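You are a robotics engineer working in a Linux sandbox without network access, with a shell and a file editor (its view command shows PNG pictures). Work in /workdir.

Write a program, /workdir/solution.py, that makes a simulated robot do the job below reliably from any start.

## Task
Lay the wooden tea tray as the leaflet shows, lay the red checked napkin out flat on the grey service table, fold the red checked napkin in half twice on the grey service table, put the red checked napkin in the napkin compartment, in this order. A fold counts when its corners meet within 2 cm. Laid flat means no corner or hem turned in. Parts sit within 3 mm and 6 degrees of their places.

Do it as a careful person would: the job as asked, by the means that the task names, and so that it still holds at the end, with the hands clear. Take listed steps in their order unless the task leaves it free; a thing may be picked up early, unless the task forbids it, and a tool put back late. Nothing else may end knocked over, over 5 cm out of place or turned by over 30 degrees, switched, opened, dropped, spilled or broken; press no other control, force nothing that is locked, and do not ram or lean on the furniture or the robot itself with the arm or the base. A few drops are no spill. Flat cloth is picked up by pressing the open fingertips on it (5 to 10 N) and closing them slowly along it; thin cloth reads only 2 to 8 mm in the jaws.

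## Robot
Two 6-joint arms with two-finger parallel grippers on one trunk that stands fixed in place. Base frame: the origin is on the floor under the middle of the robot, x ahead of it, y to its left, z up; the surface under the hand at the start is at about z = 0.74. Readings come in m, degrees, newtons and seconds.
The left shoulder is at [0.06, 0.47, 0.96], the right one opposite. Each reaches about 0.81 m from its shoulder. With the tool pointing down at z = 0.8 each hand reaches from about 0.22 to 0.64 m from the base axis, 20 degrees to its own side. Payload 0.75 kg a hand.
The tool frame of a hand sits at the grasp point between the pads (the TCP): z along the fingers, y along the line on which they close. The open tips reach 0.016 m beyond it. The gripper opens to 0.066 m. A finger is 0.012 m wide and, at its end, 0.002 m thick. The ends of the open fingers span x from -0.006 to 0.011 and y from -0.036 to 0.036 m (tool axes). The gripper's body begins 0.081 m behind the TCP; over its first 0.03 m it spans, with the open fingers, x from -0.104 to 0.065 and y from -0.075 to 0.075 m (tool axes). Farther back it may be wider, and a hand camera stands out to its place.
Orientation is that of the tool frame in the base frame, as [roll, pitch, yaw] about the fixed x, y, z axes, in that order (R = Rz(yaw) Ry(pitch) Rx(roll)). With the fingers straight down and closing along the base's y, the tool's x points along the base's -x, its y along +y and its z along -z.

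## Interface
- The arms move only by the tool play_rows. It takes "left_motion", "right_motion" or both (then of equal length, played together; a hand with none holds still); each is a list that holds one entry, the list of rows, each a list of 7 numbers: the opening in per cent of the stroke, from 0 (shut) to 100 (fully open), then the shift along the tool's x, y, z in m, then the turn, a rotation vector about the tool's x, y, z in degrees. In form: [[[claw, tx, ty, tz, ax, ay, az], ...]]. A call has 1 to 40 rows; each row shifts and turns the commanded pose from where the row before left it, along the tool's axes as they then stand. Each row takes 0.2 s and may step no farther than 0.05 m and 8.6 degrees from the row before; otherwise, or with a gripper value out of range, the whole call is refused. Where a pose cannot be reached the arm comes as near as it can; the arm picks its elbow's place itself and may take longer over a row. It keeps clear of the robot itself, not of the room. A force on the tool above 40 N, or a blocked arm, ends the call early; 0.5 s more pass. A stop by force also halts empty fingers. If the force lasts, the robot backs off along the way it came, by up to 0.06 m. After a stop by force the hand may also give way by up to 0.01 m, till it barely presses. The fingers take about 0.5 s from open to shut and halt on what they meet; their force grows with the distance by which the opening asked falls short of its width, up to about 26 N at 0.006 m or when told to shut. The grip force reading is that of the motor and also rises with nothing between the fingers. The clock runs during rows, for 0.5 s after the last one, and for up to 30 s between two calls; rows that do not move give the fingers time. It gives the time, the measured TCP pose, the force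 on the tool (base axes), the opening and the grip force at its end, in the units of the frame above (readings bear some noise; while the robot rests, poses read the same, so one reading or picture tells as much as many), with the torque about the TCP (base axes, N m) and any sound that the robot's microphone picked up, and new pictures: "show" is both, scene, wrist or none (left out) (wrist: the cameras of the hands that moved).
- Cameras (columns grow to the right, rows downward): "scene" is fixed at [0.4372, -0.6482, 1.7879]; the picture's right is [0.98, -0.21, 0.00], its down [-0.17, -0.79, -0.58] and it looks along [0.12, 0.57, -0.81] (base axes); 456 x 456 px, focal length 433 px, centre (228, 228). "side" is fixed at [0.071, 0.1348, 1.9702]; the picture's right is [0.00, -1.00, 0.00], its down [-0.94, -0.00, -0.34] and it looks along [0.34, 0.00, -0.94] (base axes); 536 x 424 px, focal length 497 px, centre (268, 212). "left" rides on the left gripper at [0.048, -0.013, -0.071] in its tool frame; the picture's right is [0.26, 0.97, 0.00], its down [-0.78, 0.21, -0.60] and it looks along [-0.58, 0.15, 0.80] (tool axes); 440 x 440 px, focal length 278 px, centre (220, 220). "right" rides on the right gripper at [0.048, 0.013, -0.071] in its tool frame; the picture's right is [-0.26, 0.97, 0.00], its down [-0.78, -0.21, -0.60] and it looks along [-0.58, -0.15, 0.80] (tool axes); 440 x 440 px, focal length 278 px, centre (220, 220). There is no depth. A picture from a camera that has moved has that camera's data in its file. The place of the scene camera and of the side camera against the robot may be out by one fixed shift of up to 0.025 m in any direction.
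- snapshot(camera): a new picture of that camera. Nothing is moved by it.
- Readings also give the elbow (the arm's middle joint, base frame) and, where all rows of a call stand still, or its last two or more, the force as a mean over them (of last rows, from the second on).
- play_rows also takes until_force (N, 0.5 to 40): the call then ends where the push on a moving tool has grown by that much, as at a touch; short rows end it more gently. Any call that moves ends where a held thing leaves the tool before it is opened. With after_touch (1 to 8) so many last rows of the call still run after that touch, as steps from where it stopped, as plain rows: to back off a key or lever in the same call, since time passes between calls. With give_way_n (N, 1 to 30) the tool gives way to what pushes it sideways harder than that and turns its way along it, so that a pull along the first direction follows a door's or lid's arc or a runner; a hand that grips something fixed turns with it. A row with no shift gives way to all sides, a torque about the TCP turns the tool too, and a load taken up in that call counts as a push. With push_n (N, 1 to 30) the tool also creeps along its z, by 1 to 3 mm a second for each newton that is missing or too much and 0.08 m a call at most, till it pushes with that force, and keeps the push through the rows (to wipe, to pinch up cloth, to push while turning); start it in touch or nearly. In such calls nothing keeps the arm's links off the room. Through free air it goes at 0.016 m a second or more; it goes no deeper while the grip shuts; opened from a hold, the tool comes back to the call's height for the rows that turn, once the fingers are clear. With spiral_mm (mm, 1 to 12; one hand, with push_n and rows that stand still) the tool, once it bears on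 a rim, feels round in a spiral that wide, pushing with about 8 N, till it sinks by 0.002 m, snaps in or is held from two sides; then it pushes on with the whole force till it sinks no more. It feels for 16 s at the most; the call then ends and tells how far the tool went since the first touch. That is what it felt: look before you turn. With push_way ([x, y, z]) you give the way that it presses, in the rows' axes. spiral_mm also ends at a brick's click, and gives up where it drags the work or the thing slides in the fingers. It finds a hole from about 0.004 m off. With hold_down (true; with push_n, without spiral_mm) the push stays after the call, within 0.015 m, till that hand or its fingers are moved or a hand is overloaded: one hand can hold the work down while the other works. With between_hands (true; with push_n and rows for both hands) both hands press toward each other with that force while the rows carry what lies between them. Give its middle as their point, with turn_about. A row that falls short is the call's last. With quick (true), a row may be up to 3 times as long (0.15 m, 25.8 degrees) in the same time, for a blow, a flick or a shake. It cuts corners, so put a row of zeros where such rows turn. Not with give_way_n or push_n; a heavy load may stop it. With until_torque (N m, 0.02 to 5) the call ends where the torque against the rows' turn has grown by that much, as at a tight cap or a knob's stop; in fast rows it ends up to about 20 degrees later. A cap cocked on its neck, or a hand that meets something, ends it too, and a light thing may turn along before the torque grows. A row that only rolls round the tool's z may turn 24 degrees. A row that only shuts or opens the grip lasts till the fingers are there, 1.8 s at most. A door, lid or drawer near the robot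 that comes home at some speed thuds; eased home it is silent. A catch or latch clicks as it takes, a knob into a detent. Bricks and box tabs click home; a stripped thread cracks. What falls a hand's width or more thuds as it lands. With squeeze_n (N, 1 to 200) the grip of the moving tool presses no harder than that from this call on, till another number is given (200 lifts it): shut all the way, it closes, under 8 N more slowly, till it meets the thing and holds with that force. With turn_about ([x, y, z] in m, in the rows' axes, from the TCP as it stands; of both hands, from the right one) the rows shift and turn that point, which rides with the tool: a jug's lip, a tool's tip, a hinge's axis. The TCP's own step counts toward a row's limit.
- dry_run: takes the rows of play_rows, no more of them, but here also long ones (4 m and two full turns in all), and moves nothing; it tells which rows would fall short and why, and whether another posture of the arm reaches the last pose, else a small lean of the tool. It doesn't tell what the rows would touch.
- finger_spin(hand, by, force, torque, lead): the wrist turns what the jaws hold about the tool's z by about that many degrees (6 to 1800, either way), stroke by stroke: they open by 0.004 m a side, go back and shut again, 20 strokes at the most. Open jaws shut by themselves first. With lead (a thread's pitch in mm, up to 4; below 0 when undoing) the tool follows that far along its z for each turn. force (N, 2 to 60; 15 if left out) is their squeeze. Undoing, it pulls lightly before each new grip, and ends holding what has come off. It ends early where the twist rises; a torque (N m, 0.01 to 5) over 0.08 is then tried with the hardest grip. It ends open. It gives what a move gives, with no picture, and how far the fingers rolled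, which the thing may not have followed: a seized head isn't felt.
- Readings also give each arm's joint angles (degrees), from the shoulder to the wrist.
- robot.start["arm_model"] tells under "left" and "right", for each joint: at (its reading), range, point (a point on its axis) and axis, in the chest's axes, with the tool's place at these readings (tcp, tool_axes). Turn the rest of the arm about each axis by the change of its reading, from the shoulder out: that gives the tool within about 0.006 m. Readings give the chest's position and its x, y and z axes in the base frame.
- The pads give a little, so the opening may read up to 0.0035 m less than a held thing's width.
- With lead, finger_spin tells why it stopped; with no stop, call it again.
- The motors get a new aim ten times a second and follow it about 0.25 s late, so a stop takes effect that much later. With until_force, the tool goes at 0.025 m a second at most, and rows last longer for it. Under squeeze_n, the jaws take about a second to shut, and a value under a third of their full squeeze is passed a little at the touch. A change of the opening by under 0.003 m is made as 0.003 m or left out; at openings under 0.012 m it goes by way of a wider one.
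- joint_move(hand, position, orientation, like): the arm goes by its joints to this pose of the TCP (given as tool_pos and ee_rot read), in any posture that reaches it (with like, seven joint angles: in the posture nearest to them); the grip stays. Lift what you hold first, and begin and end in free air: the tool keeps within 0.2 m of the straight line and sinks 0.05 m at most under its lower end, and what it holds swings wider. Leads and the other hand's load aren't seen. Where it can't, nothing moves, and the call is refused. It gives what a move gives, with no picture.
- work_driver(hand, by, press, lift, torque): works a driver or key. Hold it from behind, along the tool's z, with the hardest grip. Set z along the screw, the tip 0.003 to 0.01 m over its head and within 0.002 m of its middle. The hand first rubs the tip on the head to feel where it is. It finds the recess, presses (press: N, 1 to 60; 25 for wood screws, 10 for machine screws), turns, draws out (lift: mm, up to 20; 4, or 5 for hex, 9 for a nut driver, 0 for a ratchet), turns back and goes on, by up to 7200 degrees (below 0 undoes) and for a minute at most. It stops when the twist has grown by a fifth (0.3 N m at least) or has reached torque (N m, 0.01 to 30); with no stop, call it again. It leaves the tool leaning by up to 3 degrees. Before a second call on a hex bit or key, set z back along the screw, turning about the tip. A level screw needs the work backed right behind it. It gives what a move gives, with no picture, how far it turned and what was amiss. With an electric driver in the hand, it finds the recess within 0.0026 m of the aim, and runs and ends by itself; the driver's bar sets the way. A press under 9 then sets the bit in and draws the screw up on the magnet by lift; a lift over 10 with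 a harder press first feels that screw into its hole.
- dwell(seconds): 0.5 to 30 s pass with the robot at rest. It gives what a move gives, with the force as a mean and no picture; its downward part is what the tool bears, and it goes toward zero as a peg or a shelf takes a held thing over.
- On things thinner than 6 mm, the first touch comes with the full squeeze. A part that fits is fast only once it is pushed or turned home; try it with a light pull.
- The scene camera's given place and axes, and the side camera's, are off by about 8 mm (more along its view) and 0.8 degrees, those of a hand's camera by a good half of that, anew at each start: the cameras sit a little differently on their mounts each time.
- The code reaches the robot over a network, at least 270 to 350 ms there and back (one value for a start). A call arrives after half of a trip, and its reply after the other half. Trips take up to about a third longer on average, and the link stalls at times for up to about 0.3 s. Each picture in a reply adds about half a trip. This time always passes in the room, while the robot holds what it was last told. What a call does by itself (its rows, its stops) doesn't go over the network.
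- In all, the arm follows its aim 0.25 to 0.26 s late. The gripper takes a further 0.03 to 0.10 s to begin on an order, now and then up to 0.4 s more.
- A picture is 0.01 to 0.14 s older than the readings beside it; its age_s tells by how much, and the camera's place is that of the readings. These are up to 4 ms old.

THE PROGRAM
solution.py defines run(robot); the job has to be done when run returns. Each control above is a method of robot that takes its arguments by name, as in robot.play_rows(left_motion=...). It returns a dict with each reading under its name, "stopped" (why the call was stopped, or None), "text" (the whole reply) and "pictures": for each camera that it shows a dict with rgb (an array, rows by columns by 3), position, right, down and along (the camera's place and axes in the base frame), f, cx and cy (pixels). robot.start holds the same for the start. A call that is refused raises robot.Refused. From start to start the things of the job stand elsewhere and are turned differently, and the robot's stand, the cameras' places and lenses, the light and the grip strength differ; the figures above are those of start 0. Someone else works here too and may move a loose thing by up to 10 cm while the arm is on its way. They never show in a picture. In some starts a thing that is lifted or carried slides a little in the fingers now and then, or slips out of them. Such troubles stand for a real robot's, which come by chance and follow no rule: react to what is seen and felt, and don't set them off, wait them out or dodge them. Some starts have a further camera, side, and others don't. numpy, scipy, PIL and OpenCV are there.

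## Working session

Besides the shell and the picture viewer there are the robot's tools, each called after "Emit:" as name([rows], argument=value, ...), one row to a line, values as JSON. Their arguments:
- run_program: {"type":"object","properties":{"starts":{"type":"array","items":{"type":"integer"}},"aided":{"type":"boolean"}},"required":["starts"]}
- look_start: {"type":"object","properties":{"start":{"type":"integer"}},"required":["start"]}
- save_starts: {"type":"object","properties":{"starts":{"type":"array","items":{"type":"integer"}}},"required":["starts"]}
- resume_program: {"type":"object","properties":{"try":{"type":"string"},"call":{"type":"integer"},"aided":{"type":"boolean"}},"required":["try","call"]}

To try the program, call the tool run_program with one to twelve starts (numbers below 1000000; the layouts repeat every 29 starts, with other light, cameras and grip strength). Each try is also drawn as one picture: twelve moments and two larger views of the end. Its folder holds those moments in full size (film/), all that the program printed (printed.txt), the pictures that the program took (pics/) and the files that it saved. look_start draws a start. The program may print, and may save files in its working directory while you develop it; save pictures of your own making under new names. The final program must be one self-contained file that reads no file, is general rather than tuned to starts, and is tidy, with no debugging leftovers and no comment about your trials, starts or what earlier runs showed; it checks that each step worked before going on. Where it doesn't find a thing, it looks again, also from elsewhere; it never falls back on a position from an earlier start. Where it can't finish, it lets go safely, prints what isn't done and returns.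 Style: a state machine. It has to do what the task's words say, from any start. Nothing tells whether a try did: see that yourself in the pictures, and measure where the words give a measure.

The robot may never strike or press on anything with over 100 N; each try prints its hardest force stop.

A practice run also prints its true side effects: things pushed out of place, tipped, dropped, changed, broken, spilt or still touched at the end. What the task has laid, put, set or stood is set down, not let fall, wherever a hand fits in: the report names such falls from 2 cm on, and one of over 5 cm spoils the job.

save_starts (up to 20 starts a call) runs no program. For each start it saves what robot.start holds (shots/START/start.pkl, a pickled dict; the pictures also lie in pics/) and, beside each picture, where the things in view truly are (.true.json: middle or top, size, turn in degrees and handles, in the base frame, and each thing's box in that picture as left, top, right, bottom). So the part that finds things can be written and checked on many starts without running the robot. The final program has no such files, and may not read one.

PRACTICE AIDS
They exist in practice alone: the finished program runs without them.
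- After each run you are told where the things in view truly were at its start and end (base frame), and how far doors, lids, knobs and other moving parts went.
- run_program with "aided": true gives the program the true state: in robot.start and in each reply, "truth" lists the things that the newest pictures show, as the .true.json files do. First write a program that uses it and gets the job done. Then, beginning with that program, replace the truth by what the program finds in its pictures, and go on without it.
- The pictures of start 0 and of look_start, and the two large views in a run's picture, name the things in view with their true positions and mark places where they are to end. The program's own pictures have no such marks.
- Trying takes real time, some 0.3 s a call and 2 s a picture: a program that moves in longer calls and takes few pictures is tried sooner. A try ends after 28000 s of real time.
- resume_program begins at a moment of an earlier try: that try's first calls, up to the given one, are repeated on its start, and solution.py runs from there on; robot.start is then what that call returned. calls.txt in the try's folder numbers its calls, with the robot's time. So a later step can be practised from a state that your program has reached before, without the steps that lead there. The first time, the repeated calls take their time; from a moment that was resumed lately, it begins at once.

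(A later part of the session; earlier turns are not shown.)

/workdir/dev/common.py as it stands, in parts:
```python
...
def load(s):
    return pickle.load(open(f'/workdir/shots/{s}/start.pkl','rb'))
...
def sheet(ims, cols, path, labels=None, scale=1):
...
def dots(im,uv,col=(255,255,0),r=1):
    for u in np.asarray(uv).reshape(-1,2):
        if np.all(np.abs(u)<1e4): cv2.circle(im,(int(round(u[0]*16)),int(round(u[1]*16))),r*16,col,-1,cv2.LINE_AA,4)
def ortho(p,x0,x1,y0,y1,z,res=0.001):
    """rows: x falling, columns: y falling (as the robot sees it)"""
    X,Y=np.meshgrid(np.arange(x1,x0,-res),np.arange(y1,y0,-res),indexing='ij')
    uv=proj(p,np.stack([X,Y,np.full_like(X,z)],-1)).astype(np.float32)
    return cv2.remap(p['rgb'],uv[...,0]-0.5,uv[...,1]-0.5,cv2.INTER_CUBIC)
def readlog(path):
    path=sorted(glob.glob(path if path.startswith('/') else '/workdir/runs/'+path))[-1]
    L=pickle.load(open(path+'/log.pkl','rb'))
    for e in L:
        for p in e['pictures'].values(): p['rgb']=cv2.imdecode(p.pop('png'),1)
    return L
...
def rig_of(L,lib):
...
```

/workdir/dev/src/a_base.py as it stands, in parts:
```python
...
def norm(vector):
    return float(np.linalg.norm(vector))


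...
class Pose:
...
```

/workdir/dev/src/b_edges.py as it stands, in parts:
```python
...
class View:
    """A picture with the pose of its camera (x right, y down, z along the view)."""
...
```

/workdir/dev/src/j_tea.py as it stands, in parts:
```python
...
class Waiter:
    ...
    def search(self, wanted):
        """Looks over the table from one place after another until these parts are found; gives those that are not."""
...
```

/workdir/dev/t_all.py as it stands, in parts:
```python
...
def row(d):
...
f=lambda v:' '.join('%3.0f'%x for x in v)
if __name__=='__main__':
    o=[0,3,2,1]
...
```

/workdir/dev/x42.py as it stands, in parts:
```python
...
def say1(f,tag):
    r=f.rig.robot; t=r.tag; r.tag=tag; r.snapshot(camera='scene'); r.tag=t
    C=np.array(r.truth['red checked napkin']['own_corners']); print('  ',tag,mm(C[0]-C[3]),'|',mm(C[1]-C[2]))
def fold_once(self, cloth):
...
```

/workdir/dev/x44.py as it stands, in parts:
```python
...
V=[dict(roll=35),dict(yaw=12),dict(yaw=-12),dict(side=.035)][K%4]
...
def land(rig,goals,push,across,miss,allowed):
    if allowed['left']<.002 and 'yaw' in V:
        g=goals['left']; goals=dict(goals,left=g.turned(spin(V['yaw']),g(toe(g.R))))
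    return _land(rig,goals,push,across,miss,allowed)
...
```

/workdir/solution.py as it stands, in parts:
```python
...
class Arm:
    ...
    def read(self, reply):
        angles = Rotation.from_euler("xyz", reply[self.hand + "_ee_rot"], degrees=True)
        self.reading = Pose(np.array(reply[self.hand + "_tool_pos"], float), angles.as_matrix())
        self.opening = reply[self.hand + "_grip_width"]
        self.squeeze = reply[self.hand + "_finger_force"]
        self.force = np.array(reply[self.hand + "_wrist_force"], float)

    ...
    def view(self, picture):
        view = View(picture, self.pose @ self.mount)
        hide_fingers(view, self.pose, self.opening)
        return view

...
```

```bash
cd /workdir/dev; sed -n 40,80p common.py; cat src/b_edges.py | sed -n 1,75p; cat t_u2.py | head -30; grep -n "def best_viewpoint" -A22 src/*.py; grep -n "def viewpoint" -A16 src/*.py
```

```text
    uv=proj(p,np.stack([X,Y,np.full_like(X,z)],-1)).astype(np.float32)
    return cv2.remap(p['rgb'],uv[...,0]-0.5,uv[...,1]-0.5,cv2.INTER_CUBIC)
def readlog(path):
    path=sorted(glob.glob(path if path.startswith('/') else '/workdir/runs/'+path))[-1]
    L=pickle.load(open(path+'/log.pkl','rb'))
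    for e in L:
        for p in e['pictures'].values(): p['rgb']=cv2.imdecode(p.pop('png'),1)
    return L
np.set_printoptions(precision=4,suppress=True,linewidth=200)
from scipy.spatial.transform import Rotation as _Rot
def views(L,lib,h):
    """calibrated views of a log: [(entry, View, tool)]"""
    Pose,View=lib['Pose'],lib['View']
    tool=lambda e:Pose(np.array(e[h+'_tool_pos']),_Rot.from_euler('xyz',e[h+'_ee_rot'],degrees=True).as_matrix())
    es=[e for e in L if h in e['pictures']]
    best=None
    for e in [e for e in es if e[h+'_grip_width']>.0655][:4]:
        m=tool(e).inverse()@View(e['pictures'][h]).camera; m.R=_Rot.from_matrix(m.R).as_matrix()
        r=lib['locate_camera'](e['pictures'][h],m,0.066)
        if best is None or r[1]>best[1]: best=r
    out=[]
    for e in es:
        v=View(e['pictures'][h],tool(e)@best[0]); lib['hide_fingers'](v,tool(e),e[h+'_grip_width']); out.append((e,v,tool(e)))
    return out
def truths(L):
    T={}
    for e in L:
        for t in e.get('truth',[]): T[t['name']]=t
        e['T']=dict(T)
    for e in L: e['T']={**T,**e['T']}
def draw(v,pts,k=1,gain=1.3,c=None,h=220,mask=False):
    im=v.rgb.copy()
    if mask: im[...,2]=np.where(v.clear<.5,np.maximum(im[...,2],90),im[...,2])
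    im,T=crop(im,np.array([220,220]) if c is None else c,h,k,gain)
    for P,col in zip(pts,[(255,255,0),(0,255,255),(255,0,255),(0,255,0)]*5): dots(im,T(v.project(P)),col)
    return im
def scatter(x,y,c=None,w=260,h=220,title=''):
    im=np.full((h,w,3),255,np.uint8); x=np.asarray(x,float); y=np.asarray(y,float); c=np.zeros(len(x),int) if c is None else np.asarray(c,int)
    x0,x1,y0,y1=x.min(),x.max(),y.min(),y.max(); U=lambda a:10+(a-x0)/(x1-x0+1e-12)*(w-20); V=lambda b:h-16-(b-y0)/(y1-y0+1e-12)*(h-36)
    cv2.line(im,(0,int(V(0))),(w,int(V(0))),(200,200,200)); cv2.line(im,(int(np.clip(U(0),-9,w+9)),0),(int(np.clip(U(0),-9,w+9)),h),(200,200,200))
    for a,b,k in zip(x,y,c): cv2.circle(im,(int(U(a)),int(V(b))),1,[(220,0,0),(0,0,220),(0,160,0),(200,0,200),(0,0,0)][k%5],-1)


# ---------------------------------------------------------------- pictures and edge models

LIGHT, GREEN, WARM = 0, 1, 2


class View:
    """A picture with the pose of its camera (x right, y down, z along the view)."""

    def __init__(self, picture, camera=None):
        axes = np.stack([picture[k] for k in ("right", "down", "along")], 1)
        self.camera = camera or Pose(np.array(picture["position"], float), axes)
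        self.picture, self.rgb = picture, picture["rgb"]
        self.f = picture["f"]
        self.centre = np.array([picture["cx"], picture["cy"]]) - 0.5
        self.clear = np.ones(self.rgb.shape[:2], np.float32)
        r, g, b = np.moveaxis(cv2.GaussianBlur(self.rgb.astype(np.float32), (0, 0), 0.7), 2, 0)
        total = r + g + b
        scale = max(float(np.percentile(total, 70)), 60.0)
        self.channels = [total / scale, 3 * (g - r) / scale, 3 * (r - b) / scale]

    def project(self, points):
        local = (np.asarray(points) - self.camera.p) @ self.camera.R
        return self.centre + self.f * local[..., :2] / np.maximum(local[..., 2:], 1e-3)

    def on_plane(self, pixels, z):
        flat = (np.asarray(pixels, float) - self.centre) / self.f
        rays = np.concatenate([flat, np.ones_like(flat[..., :1])], -1) @ self.camera.R.T
        return self.camera.p + rays * (z - self.camera.p[2]) / np.minimum(rays[..., 2:], -1e-3)

    def sees(self, points):
        return sample(self.clear, self.project(points)) > 0.99


def sample(image, pixels, outside=0.0):
    """Bilinear values of an image at an array of pixel positions."""
    where = [pixels[..., 1], pixels[..., 0]]
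    return ndimage.map_coordinates(image, where, order=1, cval=outside)


@dataclass
class Outline:
    """Points on a thing's edges; a channel rises (sign 1), falls (-1) or does either (0) along `across`."""
    points: np.ndarray
    along: np.ndarray
    across: np.ndarray
    sign: np.ndarray
    channel: np.ndarray

    def __add__(self, other):
        return Outline(*(np.concatenate(pair) for pair in zip(vars(self).values(), vars(other).values())))

    def __getitem__(self, chosen):
        return Outline(*(values[chosen] for values in vars(self).values()))


def ring(radius, z, sign, channel=LIGHT, centre=(0.0, 0.0), count=60):
    angles = np.arange(count) * 360.0 / count
    return Outline(at_height(centre, z) + radius * heading(angles), heading(angles + 90), heading(angles),
                   np.full(count, sign), np.full(count, channel))


def segment(start, end, across, sign, channel=LIGHT, count=20):
    start, end = np.array(start, float), np.array(end, float)
    points = start + (np.arange(count)[:, None] + 0.5) / count * (end - start)
    return Outline(points, np.tile(unit(end - start), (count, 1)), np.tile(np.array(across, float), (count, 1)),
                   np.full(count, sign), np.full(count, channel))


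def edge_profiles(view, outline, pose, reach):
    """How strongly the picture changes at half-pixel steps across each projected outline point."""
    pixels = view.project(pose(outline.points))
    tangent = unit(view.project(pose(outline.points + 1e-4 * outline.along)) - pixels)
    normal = tangent[:, ::-1] * [1, -1]
from common import *
import sys
ims=[];lab=[]
for s in sys.argv[2:]:
    L=readlog(f'{sys.argv[1]}_start{s}')
    es=[(k,e) for k,e in enumerate(L) if e['tag']=='fold_again' and e['pictures']]
    # first hover pic right, first snapshot right
    hov=[e for k,e in es if e['call']!='snapshot' and 'right' in e['pictures']][0]
    sn=[e for k,e in es if e['call']=='snapshot' and 'right' in e['pictures']][0]
    k0=[k for k,e in es if e is sn][0]
    nxt=[e for e in L[k0:] if e['tag'].startswith('check') and 'right' in e['pictures'] or e['tag'].startswith('check') and 'left' in e['pictures']][0]
    for e,c in ((hov,'right'),(sn,'right'),(nxt,'right' if 'right' in nxt['pictures'] else 'left')):
        im=e['pictures'][c]['rgb']; ims.append(np.clip(im*(110/max(im.mean(),40))**.7,0,255).astype(np.uint8)); lab.append(f"{s} {e['n']}")
sheet(ims,3,'/workdir/view/a.png',lab)
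src/i_handling.py:58:def best_viewpoint(arm, room, target, distance, roll=0):
src/i_handling.py-59-    """A tool pose, near the given roll, from which the hand's camera looks down steeply on a point."""
src/i_handling.py-60-    def cost(option):
src/i_handling.py-61-        pose = aimed_at(arm, target, distance, *option)
src/i_handling.py-62-        slant = np.degrees(np.arccos(unit((pose @ arm.mount).p - target)[2]))
src/i_handling.py-63-        return (max(slant - 24, 0) / 5 + abs(option[0]) / 50 + abs(option[1] - roll) / 40
src/i_handling.py-64-                + awkwardness(arm.hand, pose, FULL_OPENING, room))
src/i_handling.py-65-
src/i_handling.py-66-    return aimed_at(arm, target, distance, *min(product(range(-20, 65, 5), range(-150, 151, 30)), key=cost))
src/i_handling.py-67-
src/i_handling.py-68-
src/i_handling.py-69-def grip_pose(part, foot, forward, lean, side):
src/i_handling.py-70-    """The tool's pose on a part. The pot is held by its wall, with one finger reaching down through its mouth."""
src/i_handling.py-71-    axes = facing(forward, lean)
src/i_handling.py-72-    if not part.grip_aside:
src/i_handling.py-73-        return Pose(foot + part.grip_height * UP - axes @ TIP, axes)
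src/i_handling.py-74-    axes = turn(side * WALL_GRIP_TILT * heading(forward)) @ axes
src/i_handling.py-75-    mouth = foot + part.rings[0][1] * UP + side * part.grip_aside * heading(forward + 90)
src/i_handling.py-76-    return Pose(mouth - axes @ (TIP - [0.001, 0, part.rings[0][1] - part.grip_height]), axes)
src/i_handling.py-77-
src/i_handling.py-78-
src/i_handling.py-79-def plan_grip(hand, part, source, goal, room, keep_turn):
src/i_handling.py-80-    """The tool's poses for taking a part at one pose and setting it down, upright, at another."""
src/e_tray.py:110:def viewpoint(arm, target, distance, lean=0, roll=0):
src/e_tray.py-111-    """The same, leaning as much more as the arm's reach demands; None if that doesn't help."""
src/e_tray.py-112-    poses = (aimed_at(arm, target, distance, tried, roll) for tried in range(lean, 70, 3))
src/e_tray.py-113-    return next((pose for pose in poses if within_reach(arm.hand, pose)), None)
```

```bash
cd /workdir/dev; cat t_hem.py; cat src/c_fingers.py; grep -n "COMPARTMENT\b\|TRAY_FLOOR =\|TRAY_HALF =\|COMPARTMENT_HALF" src/e_tray.py src/h_parts.py src/i_handling.py src/j_tea.py; sed -n 1,30p src/e_tray.py
```

```text
import sys,re
from common import *
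lib={}; exec(''.join(open(f).read() for f in sorted(glob.glob('src/*.py'))),lib); globals().update({k:v for k,v in lib.items() if k not in('__builtins__','crop','sheet')})
for d in sorted(sum([glob.glob(f'/workdir/runs/{r}_start*') for r in sys.argv[1:]],[])):
    L=readlog(d); rig=rig_of(L,lib); a=rig['right']
    n=[e['notes']['cal2'] for e in L if 'cal2' in e.get('notes',{})]
    if n: a.offsets,a.shift=n[-1]['right'][:2]
    G=[e for e in L if e['tag'] in('fold_again','shut2')]
    if not G: continue
    e=[e for e in G if 'right' in e['pictures']][0]; a.read(e); v=a.view(e['pictures']['right'])
    k=next(i for i,x in enumerate(G) if x['call']=='play_rows' and 'right_motion' in x['kw'] and x['kw']['right_motion'][0][-1][0]==0)
    a.read(G[k-1]); t=at_height(toe_of(a),.74); left=unit(level(a.pose.R[:,1])); far=np.cross(left,UP)
    c=Cloth([v],t,.1); r=[]
    for y in(-.025,.012,.025):
        try: r.append(c.edge(t+y*left,-far,.007))
        except Trouble: r.append((0,.099))
    w=[int(x['right_grip_width']*1e4) for x in G[k:k+1]][-1]
    print(d[-12:].replace('_start',' ')[-7:],'edge',[round(-1000*x[0]) for x in r],'hem',[float(round(1000*(x[1]-x[0]),1)) for x in r],'w',w,re.findall(r'MAX (\d+)',open(d+'/out.txt').read())[:1])


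# ---------------------------------------------------------------- the hand as its camera sees it

FULL_OPENING = 0.066
TIP = np.array([0.003, 0.0, 0.015])     # middle between the finger ends, in the tool frame


def finger_outline(opening):
    """The straight silhouette edges near both finger ends, in the tool frame."""
    parts = []
    for side in (1, -1):
        def at(x, y, z):
            return x, side * (opening / 2 + y), z
        parts += [segment(at(0.0085, 0.0025, 0.014), at(0.0146, 0.0155, -0.016), (1, 0, 0), 1, count=20),
                  segment(at(-0.00185, 0.0001, 0.014), at(-0.01615, 0.004, -0.026), (0, -side, 0), 1, count=24),
                  segment(at(0.007, 0.0, 0.0151), at(-0.001, 0.0, 0.01495), (0, -side, 0), 1, count=8)]
    return sum(parts[1:], parts[0])


def hide_fingers(view, tool, opening):
    """Marks the parts of a hand camera's picture that the fingers cover."""
    mask = np.zeros(view.clear.shape, np.uint8)
    tip = [(0.0083, 0.0, 0.015), (0.0083, 0.0022, 0.015), (-0.0016, 0.0, 0.015), (-0.0016, 0.0022, 0.015)]
    shank = [(0.0185, 0.024, -0.035), (0.0185, 0.0, -0.035), (-0.025, 0.0065, -0.051), (-0.025, 0.03, -0.051)]
    root = [(0.0185, 0.0, -0.029), (0.0185, 0.06, -0.029), (0.02, 0.0, -0.06), (-0.03, 0.008, -0.075),
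            (-0.03, 0.06, -0.075), (0.02, 0.06, -0.06)]
    for side in (1, -1):
        for corners in (tip + shank, root):
            points = (np.array(corners) + [0, opening / 2, 0]) * [1, side, 1]
            hull = cv2.convexHull(np.round(view.project(tool(points))).astype(np.int32))
            cv2.fillConvexPoly(mask, hull, 1)
    view.clear = 1 - cv2.dilate(mask, np.ones((5, 5), np.uint8)).astype(np.float32)


def locate_camera(picture, given_mount, opening):
    """The true place of a hand camera in the tool frame, from where it sees the fingers."""
    view, outline, still = View(picture, given_mount), finger_outline(opening), Pose(np.zeros(3))
    smooth = cv2.GaussianBlur(view.channels[LIGHT], (0, 0), 1.5)
    normal = edge_profiles(view, outline, still, 1)[1]
    shifts = np.stack(np.meshgrid(*[np.arange(-0.012, 0.0121, 0.001)] * 3), -1).reshape(-1, 1, 3)
    pixels = view.project(outline.points + shifts)
    rise = np.clip(sample(smooth, pixels + normal) - sample(smooth, pixels - normal), -0.1, 0.1).sum(1)
    fit = fit_outline(view, lambda _: outline, Pose(shifts[np.argmax(rise), 0]),
                      [0.004] * 3 + [0.4] * 3, (6, 4, 2, 2), still)
    return fit.pose.inverse() @ given_mount, fit.support
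src/e_tray.py:8:COMPARTMENT, COMPARTMENT_HALF = np.array([-0.069, 0.0, TRAY_FLOOR]), (0.1, 0.116)


# ---------------------------------------------------------------- the tray, and calibration on it

TRAY_HALF, TRAY_HEIGHT, TRAY_FLOOR, MAT_TOP = (0.176, 0.123), 0.026, 0.006, 0.008
LARGE_MAT, SMALL_MAT = np.array([0.103, -0.036, MAT_TOP]), np.array([0.103, 0.074, MAT_TOP])
MAT_RADII = (0.046, 0.031)
COMPARTMENT, COMPARTMENT_HALF = np.array([-0.069, 0.0, TRAY_FLOOR]), (0.1, 0.116)


class Plan:
    """A grid on a level plane onto which pictures are laid flat; rows run along x, columns along y."""

    def __init__(self, low, high, cell, z=TABLE_Z):
        self.low, self.cell = at_height(low, z), cell
        counts = np.round((np.array(high[:2]) - low[:2]) / cell).astype(int)
        self.points = self.at(np.moveaxis(np.indices(counts), 0, -1))

    def at(self, cells):
        cells = np.asarray(cells, float)
        return self.low + self.cell * np.concatenate([cells, 0 * cells[..., :1]], -1)

    def cells(self, points):
        return (np.asarray(points) - self.low)[..., :2] / self.cell

    def laid(self, view, image):
        return sample(image, view.project(self.points)).astype(np.float32)


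def tray_outline(pose, view):
```

```bash
cd /workdir/dev; grep -n "def rig_of" -A16 common.py; cat > t_top_data.py <<'E'
"""collects calibrated views of the twice folded napkin with truth"""
import sys,re
from common import *
lib={}; exec(''.join(open(f).read() for f in sorted(glob.glob('src/*.py'))),lib)
D=pickle.load(open('top.pkl','rb')) if os.path.exists('top.pkl') else []
have={x['run'] for x in D}
for d in sorted(sum([glob.glob(f'/workdir/runs/{r}_start*') for r in sys.argv[1:]],[])):
    name=os.path.basename(d)
    if name in have: continue
    L=readlog(d)
    try: rig=rig_of(L,lib)
    except Exception: continue
    n=[e['notes']['cal2'] for e in L if 'cal2' in e.get('notes',{})]
    if n:
        for h in('left','right'): rig[h].offsets,rig[h].shift=n[-1][h][:2]; rig[h].mount=lib['Pose'](*n[-1][h][2:])
    for tag,h in(('check_second_fold','left'),('check_turn','right'),('check_napkin','right')):
        es=[e for e in L if e['tag']==tag and h in e['pictures'] and any('red' in t['name'] for t in e.get('truth',[]))]
        if not es: continue
        es=[e for e in es if e['n']-es[0]['n']<4]
        N=[t for t in es[0]['truth'] if 'red' in t['name']][0]; V=[]
        for e in es:
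            a=rig[h]; a.read(e); v=a.view(e['pictures'][h]); V.append((e['pictures'][h],v.camera.p,v.camera.R,v.clear>.5))
        D.append(dict(run=name,tag=tag,N=N,V=V))
pickle.dump(D,open('top.pkl','wb')); print(len(D))
E
python3 t_top_data.py 035 036 037 038 040 041 043 044
cat > t_top_show.py <<'E'
import sys
from common import *
lib={}; exec(''.join(open(f).read() for f in sorted(glob.glob('src/*.py'))),lib); globals().update({k:v for k,v in lib.items() if k not in('__builtins__','crop','sheet')})
def load_views(x):
    out=[]
    for p,cp,cR,cl in x['V']: v=View(p,Pose(cp,cR)); v.clear=cl.astype(np.float32); out.append(v)
    return out
D=pickle.load(open('top.pkl','rb'))
if __name__=='__main__':
    ims=[];lab=[]
    for x in [x for x in D if x['tag']==sys.argv[1] and x['run'][:3] in sys.argv[2:]][:20]:
        v=load_views(x)[0]; C=np.array(x['N']['own_corners']); c=np.array(x['N']['centre']); z=C[:,2].min()+.003
        m=(C.mean(0)*.6+c*.4); im=ortho(dict(v.picture,position=v.camera.p,right=v.camera.R[:,0],down=v.camera.R[:,1],along=v.camera.R[:,2]),m[0]-.075,m[0]+.075,m[1]-.075,m[1]+.075,z,.000577)
        im=np.clip(im*(120/max(im.mean(),40))**.8,0,255).astype(np.uint8)
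        for k,col in enumerate([(0,255,255),(255,255,0),(0,255,0),(255,0,255)]): dots(im,[((m[1]+.075-C[k,1])/.000577,(m[0]+.075-C[k,0])/.000577)],col,2)
        ims.append(im); lab.append(x['run'].replace('_start','/'))
    sheet(ims,5,'/workdir/view/a.png',lab)
E
python3 t_top_show.py check_napkin 041 043
```

```text
83:def rig_of(L,lib):
84-    class R_: pass
85-    r=R_(); r.start=L[0]
86-    if 'left' not in L[0]['pictures'] or 'right' not in L[0]['pictures']:
87-        r.start=dict(L[0],pictures={h:next(e for e in L if h in e['pictures'])['pictures'][h] for h in('left','right')})
88-    rig=lib['Rig'](r); ns=[e['notes'] for e in L if 'cal' in e.get('notes',{})]
89-    if ns:
90-        for h in ('left','right'): a=rig[h]; a.offsets,a.shift,p,R=ns[-1]['cal'][h]; a.mount=lib['Pose'](p,R)
91-        rig.tray=lib['Pose'](*ns[-1]['tray'])
92-    return rig
232
```

View /workdir/view/a.png

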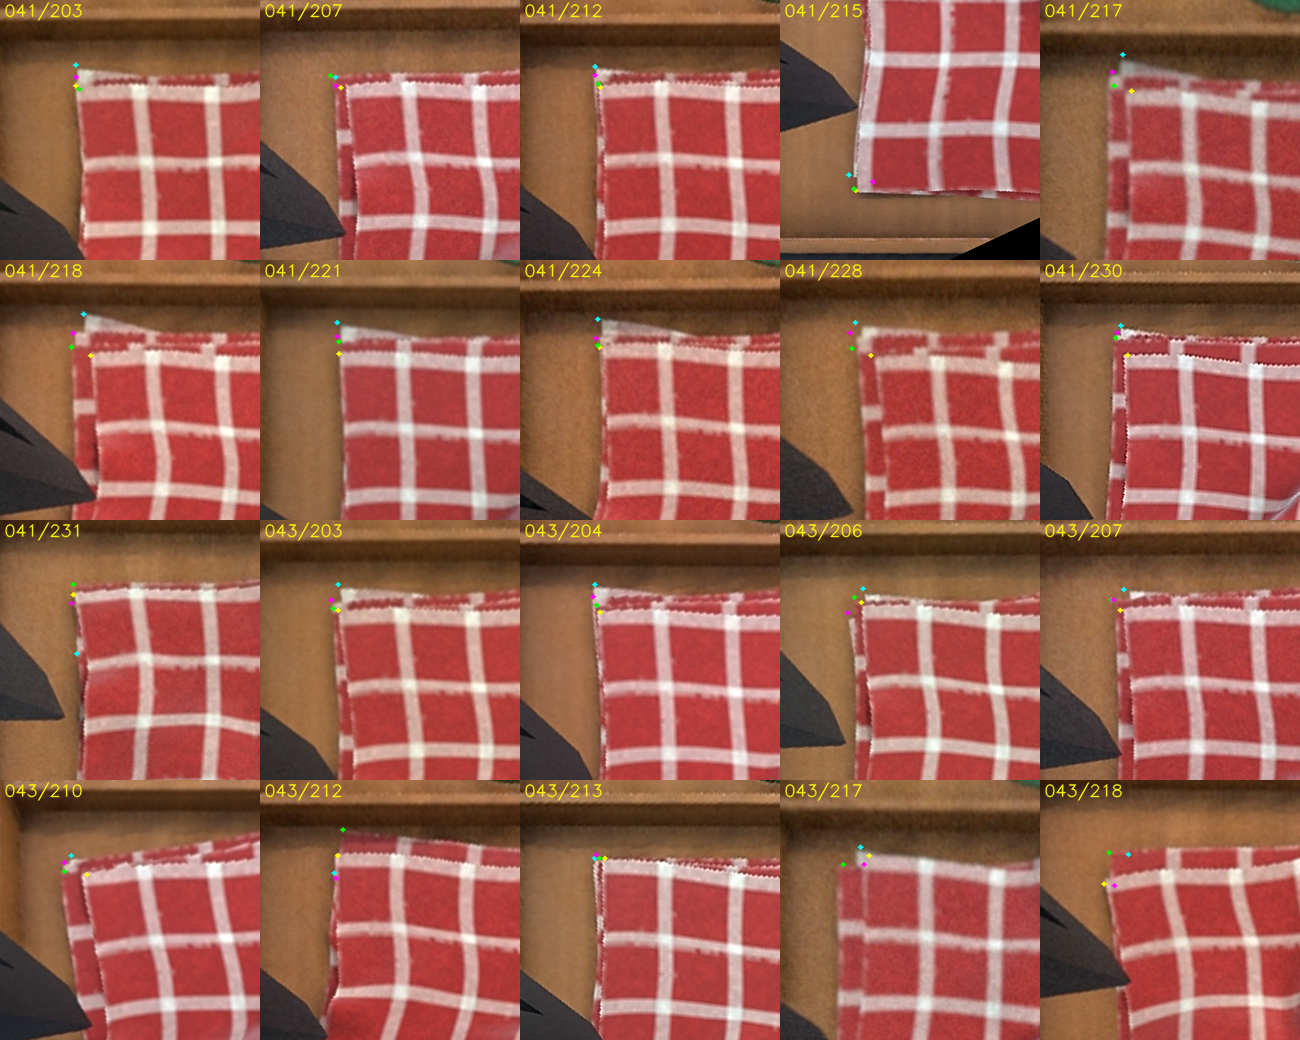

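```bash
cd /workdir/dev; cat > t_gain.py <<'E'
import sys,glob,re
from t_all import *
R=[]
for run in ('035','036','037','038','040','041','043','044'):
    for d in sorted(glob.glob(f'/workdir/runs/{run}_start*')):
        out=open(d+'/out.txt').read(); r=row(d)
        if 'table' not in r or 'tray' not in r or r['tablem']>60 or r['traym']>60 or 'lower layer' in out: continue
        sp=lambda O:np.linalg.norm(O[:,None]-O,axis=2).max()
        x=[]
        for k in ('table','wheel','tray'):
            O=r.get(k,r['table']).copy(); m0=sp(O); rec=O.max(0)-O[1]
            if np.linalg.norm(rec)>10: O[1]+=np.maximum(rec-4,0)
            x+=[m0,sp(O)]
        R.append(x)
        if max(x)>18: print(d[-12:],f(x),len(re.findall(r'^fold_again',out,re.M)))
R=np.array(R); print(len(R),(R<19).mean(0).round(2), (np.minimum(R[:,0],R[:,2])<19).mean(), (np.minimum(R[:,1],R[:,3])<19).mean())
E
python3 t_gain.py; grep -A12 "held w" /workdir/runs/041_start215/out.txt | cut -c1-150; for r in 041 043 044; do for d in /workdir/runs/${r}_start*; do grep -A4 "held w" $d/out.txt | grep saw | head -2 | sed 's/.*yaw //; s/ size.*//' | tr '\n' ' '; echo -n "| "; done; echo; done
```

```text
035_start169  22  22  22  22  19  19 2
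035_start171  18  11  18  11  21  13 1
035_start179  36  33  36  33  31  25 3
035_start188  45  45  45  45  42  42 3
035_start192  22  22  22  22  16  16 0
/035_start44  22  23  22  23  23  23 3
036_start130  16  16  16  16  21  21 0
036_start134  13  13  13  13  18  17 0
036_start179  13  13  13  13  18  14 0
037_start207  30  30  30  30  28  28 0
037_start210  15   8  15   8  18  13 0
037_start212  21  21  21  21   4   4 0
040_start227  24  24  22  22   9   9 0
040_start230  11  11  18  17  19  18 0
040_start231  17   8  14  10  22   4 0
041_start217  13  13  11  11  22  19 0
041_start218  15  14  15  15  24  20 0
041_start221  11  10  13  11  18  11 0
041_start228  13  12  12  12  21  15 0
041_start231  43  43  41  41  40  40 0
043_start204  20  15  18  14  16  12 0
043_start212  27  27  27  27  28  28 1
043_start218  24  24  24  24  22  20 0
043_start221  42  42  42  42  41  41 0
043_start224  26  15  21  12  17   5 0
044_start204  17  17  19  19  16  16 0
044_start213  22  22  22  22  22  22 0
044_start217  18  18  19  19  17  13 0
044_start218  19  15  22  19  22  13 1
044_start224  20  15  15  15  11   9 0
044_start230  19  11  20  12  21  14 1
81 [0.78 0.84 0.8  0.84 0.77 0.85] 0.8024691358024691 0.8395061728395061
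   held w 22 24
  saw2 c 376,87 yaw 2 size 160,170 sides 157,169,162,159 area 0.241 hid 0.00 | T c 373,87 top 33 open 0.26 -12,3 | 4,-2 | -13,0 MAX 13
  tray 1.00 [[0.5, 0.4, -0.2], [0.4, 0.4, -0.3]]
  saw2 c 325,78 yaw 18 size 158,170 sides 159,163,149,158 area 0.235 hid 0.00 | T c 326,75 top 28 open 0.27 0,-12 | 0,5 | 4,-12 MAX 13
  saw2 c 315,75 yaw 0 size 168,164 sides 160,156,164,151 area 0.242 hid 0.00 | T c 320,75 top 27 open 0.26 11,-4 | -3,2 | 12,0 MAX 12
   shovel True gap 21 fw 5 [-0.   -0.07 -1.  ] [-0.   -1.    0.07]
   in [ 6.6 15.7  1.3]
   spine w 36
   stow0 T c 315,51 top 44 open 0.23 -4,-12 | 2,2 | 1,-12 MAX 13
   stow1 T c 330,-46 top 87 open 0.2 -4,-12 | 1,3 | 1,-12 MAX 13
   stow2 T c 327,-138 top 87 open 0.21 -3,-12 | 1,2 | 2,-13 MAX 13
   stow3 T c 327,-207 top 64 open 0.21 -3,-6 | 1,0 | 4,-6 MAX 18
   stow4 T c 327,-270 top 48 open 0.23 -5,-14 | 1,1 | 4,-11 MAX 15
0 -17 | 1 6 | -1 -1 | 0 -20 | 2 18 | -1 0 | -3 -6 | -3 0 | 1 0 | -1 7 | 0 0 | -1 -5 | 
1 -5 | -5 3 | 1 0 | -3 9 | -1 6 | 1 1 | -2 9 | -1 5 | 1 0 | 4 5 | -1 2 | -3 -8 | 
3 6 | 4 3 | 0 -3 | -1 9 | -1 1 | 2 -8 | 2 12 | 3 -4 | 7 -5 | -4 -4 | -1 -4 | 4 7 | 
```

```bash
cd /workdir/dev; cat > t_wr.py <<'E'
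import sys,glob,re
from t_all import *
R=[]
for run in ('036','037','038','040','041','043','044'):
    for d in sorted(glob.glob(f'/workdir/runs/{run}_start*')):
        out=open(d+'/out.txt').read(); r=row(d)
        m=re.search(r'end right reach (\S+) strip (\S+) offset \S+ \d\n((?:   land.*\n)+)   balanced (\S+) (\S+) along (\S+) (\S+) \((\d+), (\d+)\)\n   shut w (\d+) (\d+) drift (\S+) (\S+)',out)
        if not m or 'f1' not in r or (run=='038' and int(d[-3:]) in (204,205,206,211)): continue
        g=m.groups(); h=re.search(r'held w (\d+) (\d+)',out); redo='\nfold_again' in out
        R.append((int(g[10]),d[-12:],float(g[1]),g[2].count('land'),float(g[4]),float(g[6]),int(g[8]),float(g[12]),(r['f1'][1]+r['f1'][3])/2,int(h.group(2)) if h and not redo else -1,round(r.get('tablem',-1)),int(g[9]),float(g[3]),float(g[5]),float(g[11]),int(g[7]),redo))
print('wr run strip nland miss along lean drift y held M | wl miss along drift lean redo')
for x in sorted(R): print('%d %s st%4.1f n%d m%4.1f al%4.1f l%d dr%4.1f y%2.0f h%d M%d | %d m%4.1f al%4.1f dr%4.1f l%d %d'%x)
E
python3 t_wr.py
```

```text
wr run strip nland miss along lean drift y held M | wl miss along drift lean redo
18 037_start213 st12.0 n1 m 1.3 al-0.9 l18 dr 4.4 y 3 h18 M17 | 27 m-0.7 al 0.2 dr-1.3 l10 0
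18 041_start230 st14.0 n1 m 0.4 al-0.4 l20 dr-0.3 y 4 h18 M16 | 24 m-0.2 al 0.9 dr-1.0 l4 0
20 041_start231 st16.0 n2 m 1.7 al 2.0 l22 dr 0.8 y-2 h20 M43 | 16 m-0.2 al 0.4 dr-0.6 l4 0
21 043_start224 st14.5 n1 m 2.6 al 0.2 l20 dr-1.2 y 8 h16 M26 | 16 m-1.5 al 1.0 dr-1.6 l8 0
21 044_start224 st13.5 n1 m-0.5 al-0.6 l18 dr-0.1 y 6 h18 M20 | 35 m 0.5 al 0.8 dr-0.2 l10 0
22 037_start203 st13.0 n2 m 0.6 al 0.9 l20 dr 0.3 y 6 h22 M16 | 14 m 0.3 al 1.3 dr 0.0 l4 0
22 044_start206 st16.0 n4 m-0.4 al 0.5 l22 dr-1.9 y 6 h22 M15 | 18 m 0.3 al-0.8 dr 0.1 l4 0
24 /036_start44 st14.5 n1 m 3.9 al 0.2 l20 dr-0.8 y 4 h24 M14 | 29 m-0.5 al-0.6 dr-0.2 l8 0
24 037_start210 st14.5 n2 m 4.2 al 2.0 l20 dr-1.3 y 6 h22 M15 | 22 m-1.0 al-1.4 dr-0.3 l4 0
24 038_start213 st14.5 n1 m 1.6 al 0.4 l20 dr 0.7 y 2 h24 M11 | 27 m-0.7 al-1.0 dr 0.1 l8 0
24 038_start214 st17.5 n3 m 3.7 al 0.9 l20 dr 1.0 y10 h-1 M9 | 38 m-0.2 al 1.2 dr-1.2 l8 1
24 040_start231 st13.5 n1 m 2.0 al 2.1 l22 dr 0.4 y 1 h28 M17 | 24 m-0.5 al 0.4 dr-0.1 l4 0
24 041_start212 st15.0 n3 m 0.6 al-1.4 l20 dr-0.3 y 3 h22 M15 | 18 m 0.0 al 1.5 dr-1.1 l8 0
24 044_start210 st15.0 n1 m 1.2 al 1.9 l18 dr-1.2 y 6 h24 M15 | 19 m-0.5 al 0.2 dr-1.9 l10 0
25 037_start207 st13.5 n1 m 3.3 al 1.0 l20 dr-1.6 y 3 h15 M30 | 25 m-1.2 al 0.7 dr-0.1 l4 0
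26 036_start180 st13.0 n2 m 0.6 al 1.2 l20 dr-1.9 y 6 h22 M9 | 26 m 0.3 al-1.3 dr 0.9 l8 0
26 037_start211 st13.0 n2 m 0.6 al 1.3 l18 dr-0.4 y 4 h24 M10 | 33 m 0.5 al-0.9 dr-1.8 l10 0
26 041_start215 st13.5 n1 m 0.7 al-0.7 l20 dr 0.2 y 4 h24 M13 | 36 m-0.5 al-0.5 dr-1.3 l4 0
26 041_start218 st14.0 n2 m 2.9 al 0.4 l20 dr-0.7 y 4 h26 M15 | 23 m 0.0 al 0.4 dr-1.1 l4 0
28 044_start217 st13.5 n2 m 2.3 al 1.1 l20 dr-0.4 y 4 h24 M18 | 64 m 0.0 al 0.3 dr-1.3 l8 0
30 036_start134 st12.0 n1 m 3.5 al 1.9 l22 dr 0.1 y 2 h30 M13 | 21 m-1.2 al 2.4 dr 0.1 l4 0
31 041_start209 st 5.5 n3 m-1.0 al 1.2 l20 dr-0.3 y13 h14 M170 | 17 m 0.5 al 0.5 dr-1.8 l4 0
31 044_start218 st13.5 n2 m 1.1 al 1.7 l20 dr 0.6 y 4 h-1 M19 | 0 m 0.8 al 1.9 dr-1.6 l4 1
34 036_start192 st 9.5 n1 m 0.7 al 0.5 l18 dr 0.2 y 8 h21 M16 | 26 m-1.7 al-0.8 dr 0.4 l10 0
34 043_start217 st12.0 n2 m 1.9 al 1.2 l20 dr-0.9 y 9 h32 M15 | 22 m-0.5 al 1.4 dr-1.2 l4 0
34 043_start218 st15.5 n2 m 0.4 al 2.2 l20 dr 0.0 y 8 h21 M24 | 42 m-1.2 al 1.8 dr-1.3 l6 0
35 038_start212 st12.5 n1 m 4.5 al 0.9 l18 dr-0.9 y 4 h32 M12 | 18 m-1.0 al-0.7 dr-1.4 l10 0
36 040_start229 st15.5 n1 m 2.7 al 1.6 l22 dr-0.2 y 8 h34 M10 | 36 m-0.7 al-0.9 dr-0.3 l4 0
36 043_start213 st15.5 n2 m 2.8 al 3.0 l20 dr-0.3 y 7 h33 M9 | 21 m-0.5 al-0.6 dr-1.1 l6 0
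37 038_start169 st12.0 n2 m 1.3 al 0.6 l18 dr-1.1 y 6 h-1 M15 | 32 m-0.2 al-3.6 dr-0.5 l4 1
37 040_start227 st15.0 n1 m 2.9 al 0.9 l20 dr 0.3 y10 h40 M24 | 31 m-1.5 al 1.1 dr-0.7 l8 0
37 044_start221 st12.5 n3 m-0.0 al 0.9 l20 dr-1.0 y 6 h37 M24 | 44 m 0.8 al 0.4 dr-0.2 l4 0
38 /036_start15 st13.5 n2 m 2.3 al 1.1 l18 dr-0.7 y 4 h38 M9 | 22 m-1.5 al-1.6 dr-1.3 l8 0
38 041_start228 st14.5 n3 m 2.2 al 2.8 l20 dr 4.0 y 5 h35 M14 | 21 m-1.5 al-1.0 dr-2.6 l4 0
38 044_start204 st12.0 n3 m 1.7 al 0.3 l18 dr-2.1 y 5 h24 M17 | 28 m 0.5 al 0.6 dr-0.7 l8 0
40 037_start206 st13.5 n4 m 3.5 al 3.0 l20 dr-0.2 y 6 h35 M11 | 20 m 0.5 al 0.2 dr-0.2 l2 0
40 040_start217 st14.5 n3 m 2.3 al-0.0 l20 dr-1.2 y 4 h36 M16 | 36 m-1.0 al 0.8 dr-1.1 l8 0
40 041_start207 st13.5 n2 m 3.0 al 0.1 l18 dr-2.1 y 4 h40 M9 | 28 m-0.2 al-1.0 dr-0.8 l8 0
40 043_start207 st15.0 n1 m 5.1 al 2.0 l20 dr-0.2 y 6 h40 M10 | 25 m-0.2 al-2.0 dr-0.7 l4 0
41 036_start188 st13.0 n2 m 1.2 al 2.3 l20 dr-1.3 y 6 h-1 M15 | 67 m 0.3 al 0.3 dr-0.4 l8 1
41 038_start209 st13.5 n1 m 5.0 al 0.3 l18 dr-1.3 y 5 h41 M11 | 24 m-0.2 al-0.0 dr-0.2 l10 0
41 041_start221 st10.5 n1 m 2.3 al-1.3 l18 dr-0.6 y 8 h37 M12 | 20 m 0.3 al-0.9 dr-0.0 l10 0
41 041_start224 st10.0 n1 m 3.4 al 2.5 l20 dr 0.1 y 6 h37 M14 | 23 m-1.0 al 0.8 dr-0.2 l4 0
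41 043_start221 st12.0 n1 m 4.1 al 0.3 l20 dr 0.5 y14 h34 M42 | 17 m 0.0 al 1.9 dr 0.2 l4 0
42 044_start213 st13.5 n4 m 2.4 al 0.9 l20 dr 0.1 y 3 h39 M22 | 51 m-1.2 al 1.7 dr-2.1 l4 0
42 044_start230 st14.0 n4 m-3.3 al-0.6 l20 dr-0.4 y 4 h-1 M19 | 46 m 1.8 al 1.5 dr 0.7 l4 1
43 037_start212 st13.5 n3 m 1.1 al-0.7 l20 dr-0.3 y 6 h37 M21 | 18 m-1.2 al 1.0 dr-0.6 l4 0
43 038_start207 st13.5 n3 m 0.9 al-1.4 l18 dr-1.0 y 4 h40 M8 | 22 m-2.0 al 1.6 dr-0.3 l10 0
43 043_start212 st16.0 n1 m 2.0 al 1.0 l20 dr-0.4 y 5 h-1 M27 | 18 m-1.5 al-0.7 dr-0.1 l8 1
44 037_start205 st15.0 n1 m-1.6 al 0.3 l18 dr-0.3 y 4 h44 M10 | 30 m 0.5 al 0.5 dr-0.8 l10 0
44 037_start214 st16.0 n1 m 0.7 al 0.5 l20 dr-0.4 y10 h40 M11 | 22 m-0.5 al-2.4 dr-0.8 l8 0
44 040_start224 st15.0 n4 m 3.0 al 1.6 l20 dr 1.1 y 6 h21 M12 | 28 m-0.5 al 0.7 dr-1.1 l8 0
45 043_start206 st18.0 n2 m 4.0 al 2.1 l22 dr-0.9 y 8 h40 M17 | 40 m 0.3 al-0.3 dr-0.7 l4 0
45 044_start212 st14.0 n1 m 2.5 al 2.5 l20 dr-0.1 y 3 h37 M14 | 26 m-0.2 al 0.5 dr 0.2 l6 0
46 037_start204 st12.5 n2 m-0.1 al-0.7 l18 dr-1.5 y 6 h38 M12 | 18 m-1.0 al 0.6 dr 0.2 l10 0
46 040_start215 st14.5 n1 m 3.2 al 2.3 l18 dr-0.2 y 5 h44 M8 | 39 m 0.5 al 0.2 dr-0.8 l10 0
46 043_start204 st14.0 n1 m 3.9 al 0.9 l20 dr-0.3 y 6 h38 M20 | 32 m-0.7 al-0.4 dr-0.2 l4 0
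46 043_start210 st15.0 n1 m 4.3 al 2.3 l20 dr-0.0 y 6 h38 M10 | 24 m-1.2 al-0.3 dr-0.1 l8 0
46 043_start230 st13.0 n1 m 0.4 al-1.0 l18 dr 0.5 y 8 h46 M13 | 28 m 0.3 al-1.6 dr-1.5 l10 0
47 /036_start38 st13.0 n3 m 2.5 al-0.3 l20 dr-0.6 y 4 h42 M11 | 23 m 0.0 al-1.6 dr-0.6 l8 0
47 038_start203 st13.5 n3 m-2.0 al 0.5 l20 dr 0.5 y 4 h40 M10 | 25 m 0.0 al 1.0 dr-1.1 l4 0
47 040_start218 st13.5 n4 m 0.1 al 1.6 l20 dr-1.3 y 4 h42 M10 | 36 m 2.8 al-0.6 dr-0.6 l4 0
47 043_start203 st14.5 n1 m 0.3 al 0.7 l20 dr-0.9 y 7 h43 M13 | 22 m-2.2 al-0.5 dr 1.1 l6 0
47 044_start203 st13.0 n1 m 4.1 al 1.6 l18 dr 0.1 y 6 h40 M9 | 32 m-0.2 al-0.1 dr-0.7 l10 0
47 044_start207 st15.0 n1 m 4.0 al 0.4 l18 dr 0.7 y 6 h43 M6 | 34 m 0.8 al 0.6 dr-1.0 l10 0
48 037_start209 st13.5 n2 m 2.5 al 2.6 l18 dr-0.9 y 4 h41 M15 | 20 m 0.0 al 0.1 dr-1.2 l10 0
48 040_start221 st13.5 n1 m 4.2 al 0.3 l20 dr 5.6 y 6 h48 M12 | 27 m-1.0 al-0.1 dr-0.5 l4 0
48 041_start217 st12.5 n2 m 1.6 al 0.7 l18 dr-0.4 y 6 h40 M13 | 22 m-1.0 al 0.6 dr 0.1 l10 0
49 036_start179 st12.0 n1 m 2.0 al 3.3 l20 dr 0.1 y 4 h42 M14 | 23 m-0.5 al-0.6 dr-1.0 l4 0
49 040_start228 st13.5 n4 m-3.6 al 1.9 l20 dr 4.8 y 4 h21 M11 | 21 m 1.5 al-2.0 dr-2.7 l4 0
50 041_start203 st13.0 n2 m 2.4 al 1.6 l18 dr 1.5 y 5 h43 M8 | 18 m-1.2 al-0.1 dr-0.3 l10 0
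51 038_start210 st15.5 n1 m-0.3 al 1.0 l20 dr 0.7 y 4 h43 M9 | 24 m-1.5 al 0.6 dr-0.3 l6 0
53 040_start230 st13.5 n3 m 2.7 al 1.0 l20 dr 0.2 y 5 h46 M11 | 18 m-0.2 al 0.9 dr 0.2 l4 0
114 036_start130 st12.0 n3 m 1.2 al 0.9 l18 dr-0.6 y 5 h39 M16 | 102 m 0.0 al-1.3 dr-1.4 l10 0
```

```bash
cd /workdir/dev; cat > t_f1r.py <<'E'
import sys,glob,re
from t_all import *
R=[]
for run in ('034','035','036','037','038','040','041','044'):
    for d in sorted(glob.glob(f'/workdir/runs/{run}_start*')):
        out=open(d+'/out.txt').read(); r=row(d)
        m=re.findall(r'saw\d+ c \S+ yaw (\S+) size \S+ sides (\S+) area (\S+).*top (\d+).* sides (\S+)\n(?:STATE.*\n)?   end left reach (\S+) strip \S+ offset (\S+) \d\n   end right reach (\S+) strip \S+ offset (\S+) \d\n(?:   land.*\n)*   land (\S+) (\S+)\n   shut w (\d+) (\d+) drift (\S+) (\S+)',out)
        if not m or 'f1' not in r: continue
        g=m[-1]
        R.append(((r['f1'][1]+r['f1'][3])/2,d[-12:],f(r['f1']),r['strip'],g[0],g[2],g[3],g[4],float(g[9]),float(g[10]),int(g[11]),int(g[12]),float(g[13]),float(g[14]),r.get('tablem',-1),r.get('traym',-1),len(m)))
R.sort()
for x in R[:8]+R[-22:]: print('y%4.1f %s %s st%2.0f yaw %s area %s top %s sides %s miss %4.1f %4.1f w %d %d dr %4.1f %4.1f M %.0f %.0f n%d'%x)
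A=np.array([[x[0],*x[8:14]] for x in R]); print(len(A),np.corrcoef(A.T)[0].round(2),A.mean(0).round(1),A.std(0).round(1))
E
python3 t_f1r.py
```

```text
y-18.5 034_start142 -65 -14  -1 -23 st 3 yaw -3 area 0.90 top 25 sides 284,321,320,323 miss -0.5 -0.4 w 17 29 dr  1.4 -1.8 M 189 184 n1
y-2.0 041_start231  -6  -5   6   1 st16 yaw 0 area 0.942 top 7 sides 317,312,314,321 miss  0.1  1.2 w 24 20 dr -1.4 -0.7 M 43 40 n1
y 0.5 034_start130 -12   1  -2   0 st10 yaw -1 area 0.97 top 2 sides 317,323,322,319 miss  0.3 -0.2 w 36 33 dr  0.9 -1.4 M 12 6 n1
y 1.0 035_start202  -7  -2   2   4 st14 yaw 4 area 0.967 top 11 sides 315,313,323,324 miss -0.7  1.7 w 23 23 dr -0.0 -2.0 M 9 7 n1
y 1.0 040_start231 -10   1   3   1 st14 yaw 0 area 0.961 top 4 sides 317,319,317,320 miss -2.3  0.4 w 24 24 dr  2.0 -0.8 M 17 22 n2
y 1.5 036_start134  -9   2  -1   1 st12 yaw 0 area 0.945 top 4 sides 321,317,316,319 miss -1.5 -0.6 w 24 24 dr  1.4 -1.6 M 13 18 n1
y 2.0 /035_start46  -7   0  -1   4 st14 yaw -2 area 0.977 top 4 sides 318,315,319,323 miss -1.3 -1.6 w 22 33 dr -0.7  0.2 M 5 13 n1
y 2.0 034_start144 -13   1   1   3 st14 yaw 2 area 0.93 top 13 sides 300,312,312,319 miss  0.5 -1.2 w 19 42 dr  0.6 -1.0 M 11 21 n1
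y 6.0 040_start224  -3   6   0   6 st15 yaw 1 area 0.993 top 1 sides 320,324,323,324 miss  0.6 -1.0 w 23 23 dr  0.4  0.9 M 12 16 n1
y 6.0 041_start224  -5   6  -5   6 st10 yaw 2 area 0.993 top 1 sides 319,324,323,323 miss -0.6 -0.5 w 23 28 dr  0.5 -0.2 M 14 16 n1
y 6.0 044_start203  -9   6  -2   6 st13 yaw -6 area 0.986 top 2 sides 323,323,324,323 miss  0.9 -1.8 w 18 18 dr  0.0 -1.5 M 9 11 n1
y 6.0 044_start221  -7   7  -2   5 st12 yaw 0 area 0.975 top 3 sides 323,322,321,318 miss  2.0 -0.2 w 27 31 dr -0.3 -2.2 M 24 -1 n1
y 6.0 044_start224  -4   5  -2   7 st14 yaw 1 area 0.990 top 2 sides 321,320,323,324 miss -1.0  0.8 w 25 25 dr  0.4 -0.7 M 20 11 n1
y 6.5 035_start179  -8   4  -6   9 st 6 yaw -1 area 0.964 top 3 sides 320,319,322,322 miss  1.0  0.2 w 23 23 dr  0.3 -0.6 M 36 31 n1
y 6.5 036_start180 -12   7   0   6 st13 yaw -5 area 0.994 top 1 sides 322,323,324,323 miss -0.6 -1.8 w 19 45 dr -1.1 -0.2 M 9 7 n1
y 6.5 040_start221  -9   8  -1   5 st14 yaw -1 area 0.973 top 3 sides 324,321,320,318 miss -1.3 -0.5 w 24 24 dr -0.3 -1.1 M 12 17 n1
y 7.0 035_start188  -6   7  -1   7 st12 yaw -1 area 0.986 top 4 sides 319,323,321,322 miss  1.1 -1.4 w 26 22 dr  0.4 -0.4 M 45 42 n1
y 7.5 /035_start25  -6   6  -2   9 st12 yaw -3 area 0.980 top 1 sides 317,321,322,324 miss  2.2 -1.7 w 27 42 dr  1.4 -1.3 M 8 10 n1
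y 7.5 038_start211  -5   7  -4   8 st12 yaw -2 area 0.983 top 3 sides 317,323,321,323 miss  0.7 -0.4 w 51 20 dr -0.7 -3.1 M 38 29 n2
y 7.5 041_start221  -7   9  -3   6 st10 yaw 0 area 0.980 top 4 sides 323,321,321,318 miss -0.2 -1.0 w 20 24 dr  0.8 -2.6 M 12 18 n1
y 8.0 /034_start17  -5   7  -2   9 st12 yaw 1 area 0.98 top 5 sides 322,323,320,323 miss  2.4  1.7 w 22 25 dr  0.3 -0.7 M 18 19 n1
y 8.0 040_start229  -8   5  -3  11 st16 yaw 1 area 0.985 top 3 sides 322,319,322,323 miss  0.0 -0.7 w 20 39 dr -0.5 -3.3 M 10 12 n1
y 8.5 035_start171  -7   9  -3   8 st18 yaw 0 area 0.989 top 9 sides 322,320,321,319 miss -0.3  0.1 w 25 28 dr  1.7 -0.9 M 18 21 n1
y 8.5 036_start192  -8  10  -3   7 st10 yaw 0 area 0.984 top 3 sides 323,321,321,320 miss  0.7  1.1 w 29 23 dr  0.1 -2.4 M 16 15 n1
y 9.5 035_start192  -7  12  -1   7 st10 yaw 0 area 0.981 top 3 sides 323,320,321,317 miss -1.5  0.1 w 23 23 dr  0.5 -1.8 M 22 16 n1
y 9.5 037_start214  -3   7   1  12 st16 yaw -1 area 0.962 top 6 sides 312,314,321,324 miss -0.9 -2.3 w 22 24 dr -0.1 -1.2 M 11 13 n1
y 9.5 038_start214   0   5   0  14 st12 yaw 0 area 0.965 top 4 sides 314,314,322,324 miss -0.4  1.4 w 24 24 dr  0.2 -1.7 M 9 16 n1
y10.0 040_start227  -2   7  -2  13 st15 yaw 0 area 0.974 top 6 sides 318,313,320,324 miss -0.1  0.8 w 22 31 dr  0.5 -2.8 M 24 9 n1
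y11.0 034_start134  -8  11  -3  11 st13 yaw -1 area 0.91 top 20 sides 308,321,319,309 miss -0.6 -1.2 w 24 36 dr  0.3 -1.8 M 36 35 n1
y13.0 041_start209  -8  14  -8  12 st 6 yaw -2 area 0.995 top 2 sides 322,324,323,321 miss -0.4 -1.4 w 17 24 dr -0.5 -1.0 M 170 -1 n1
90 [ 1.    0.11 -0.06  0.04  0.01 -0.1  -0.02] [ 4.7  0.  -0.3 24.1 25.6  0.1 -1.4] [3.4 1.  1.1 5.7 6.1 0.6 0.8]
```

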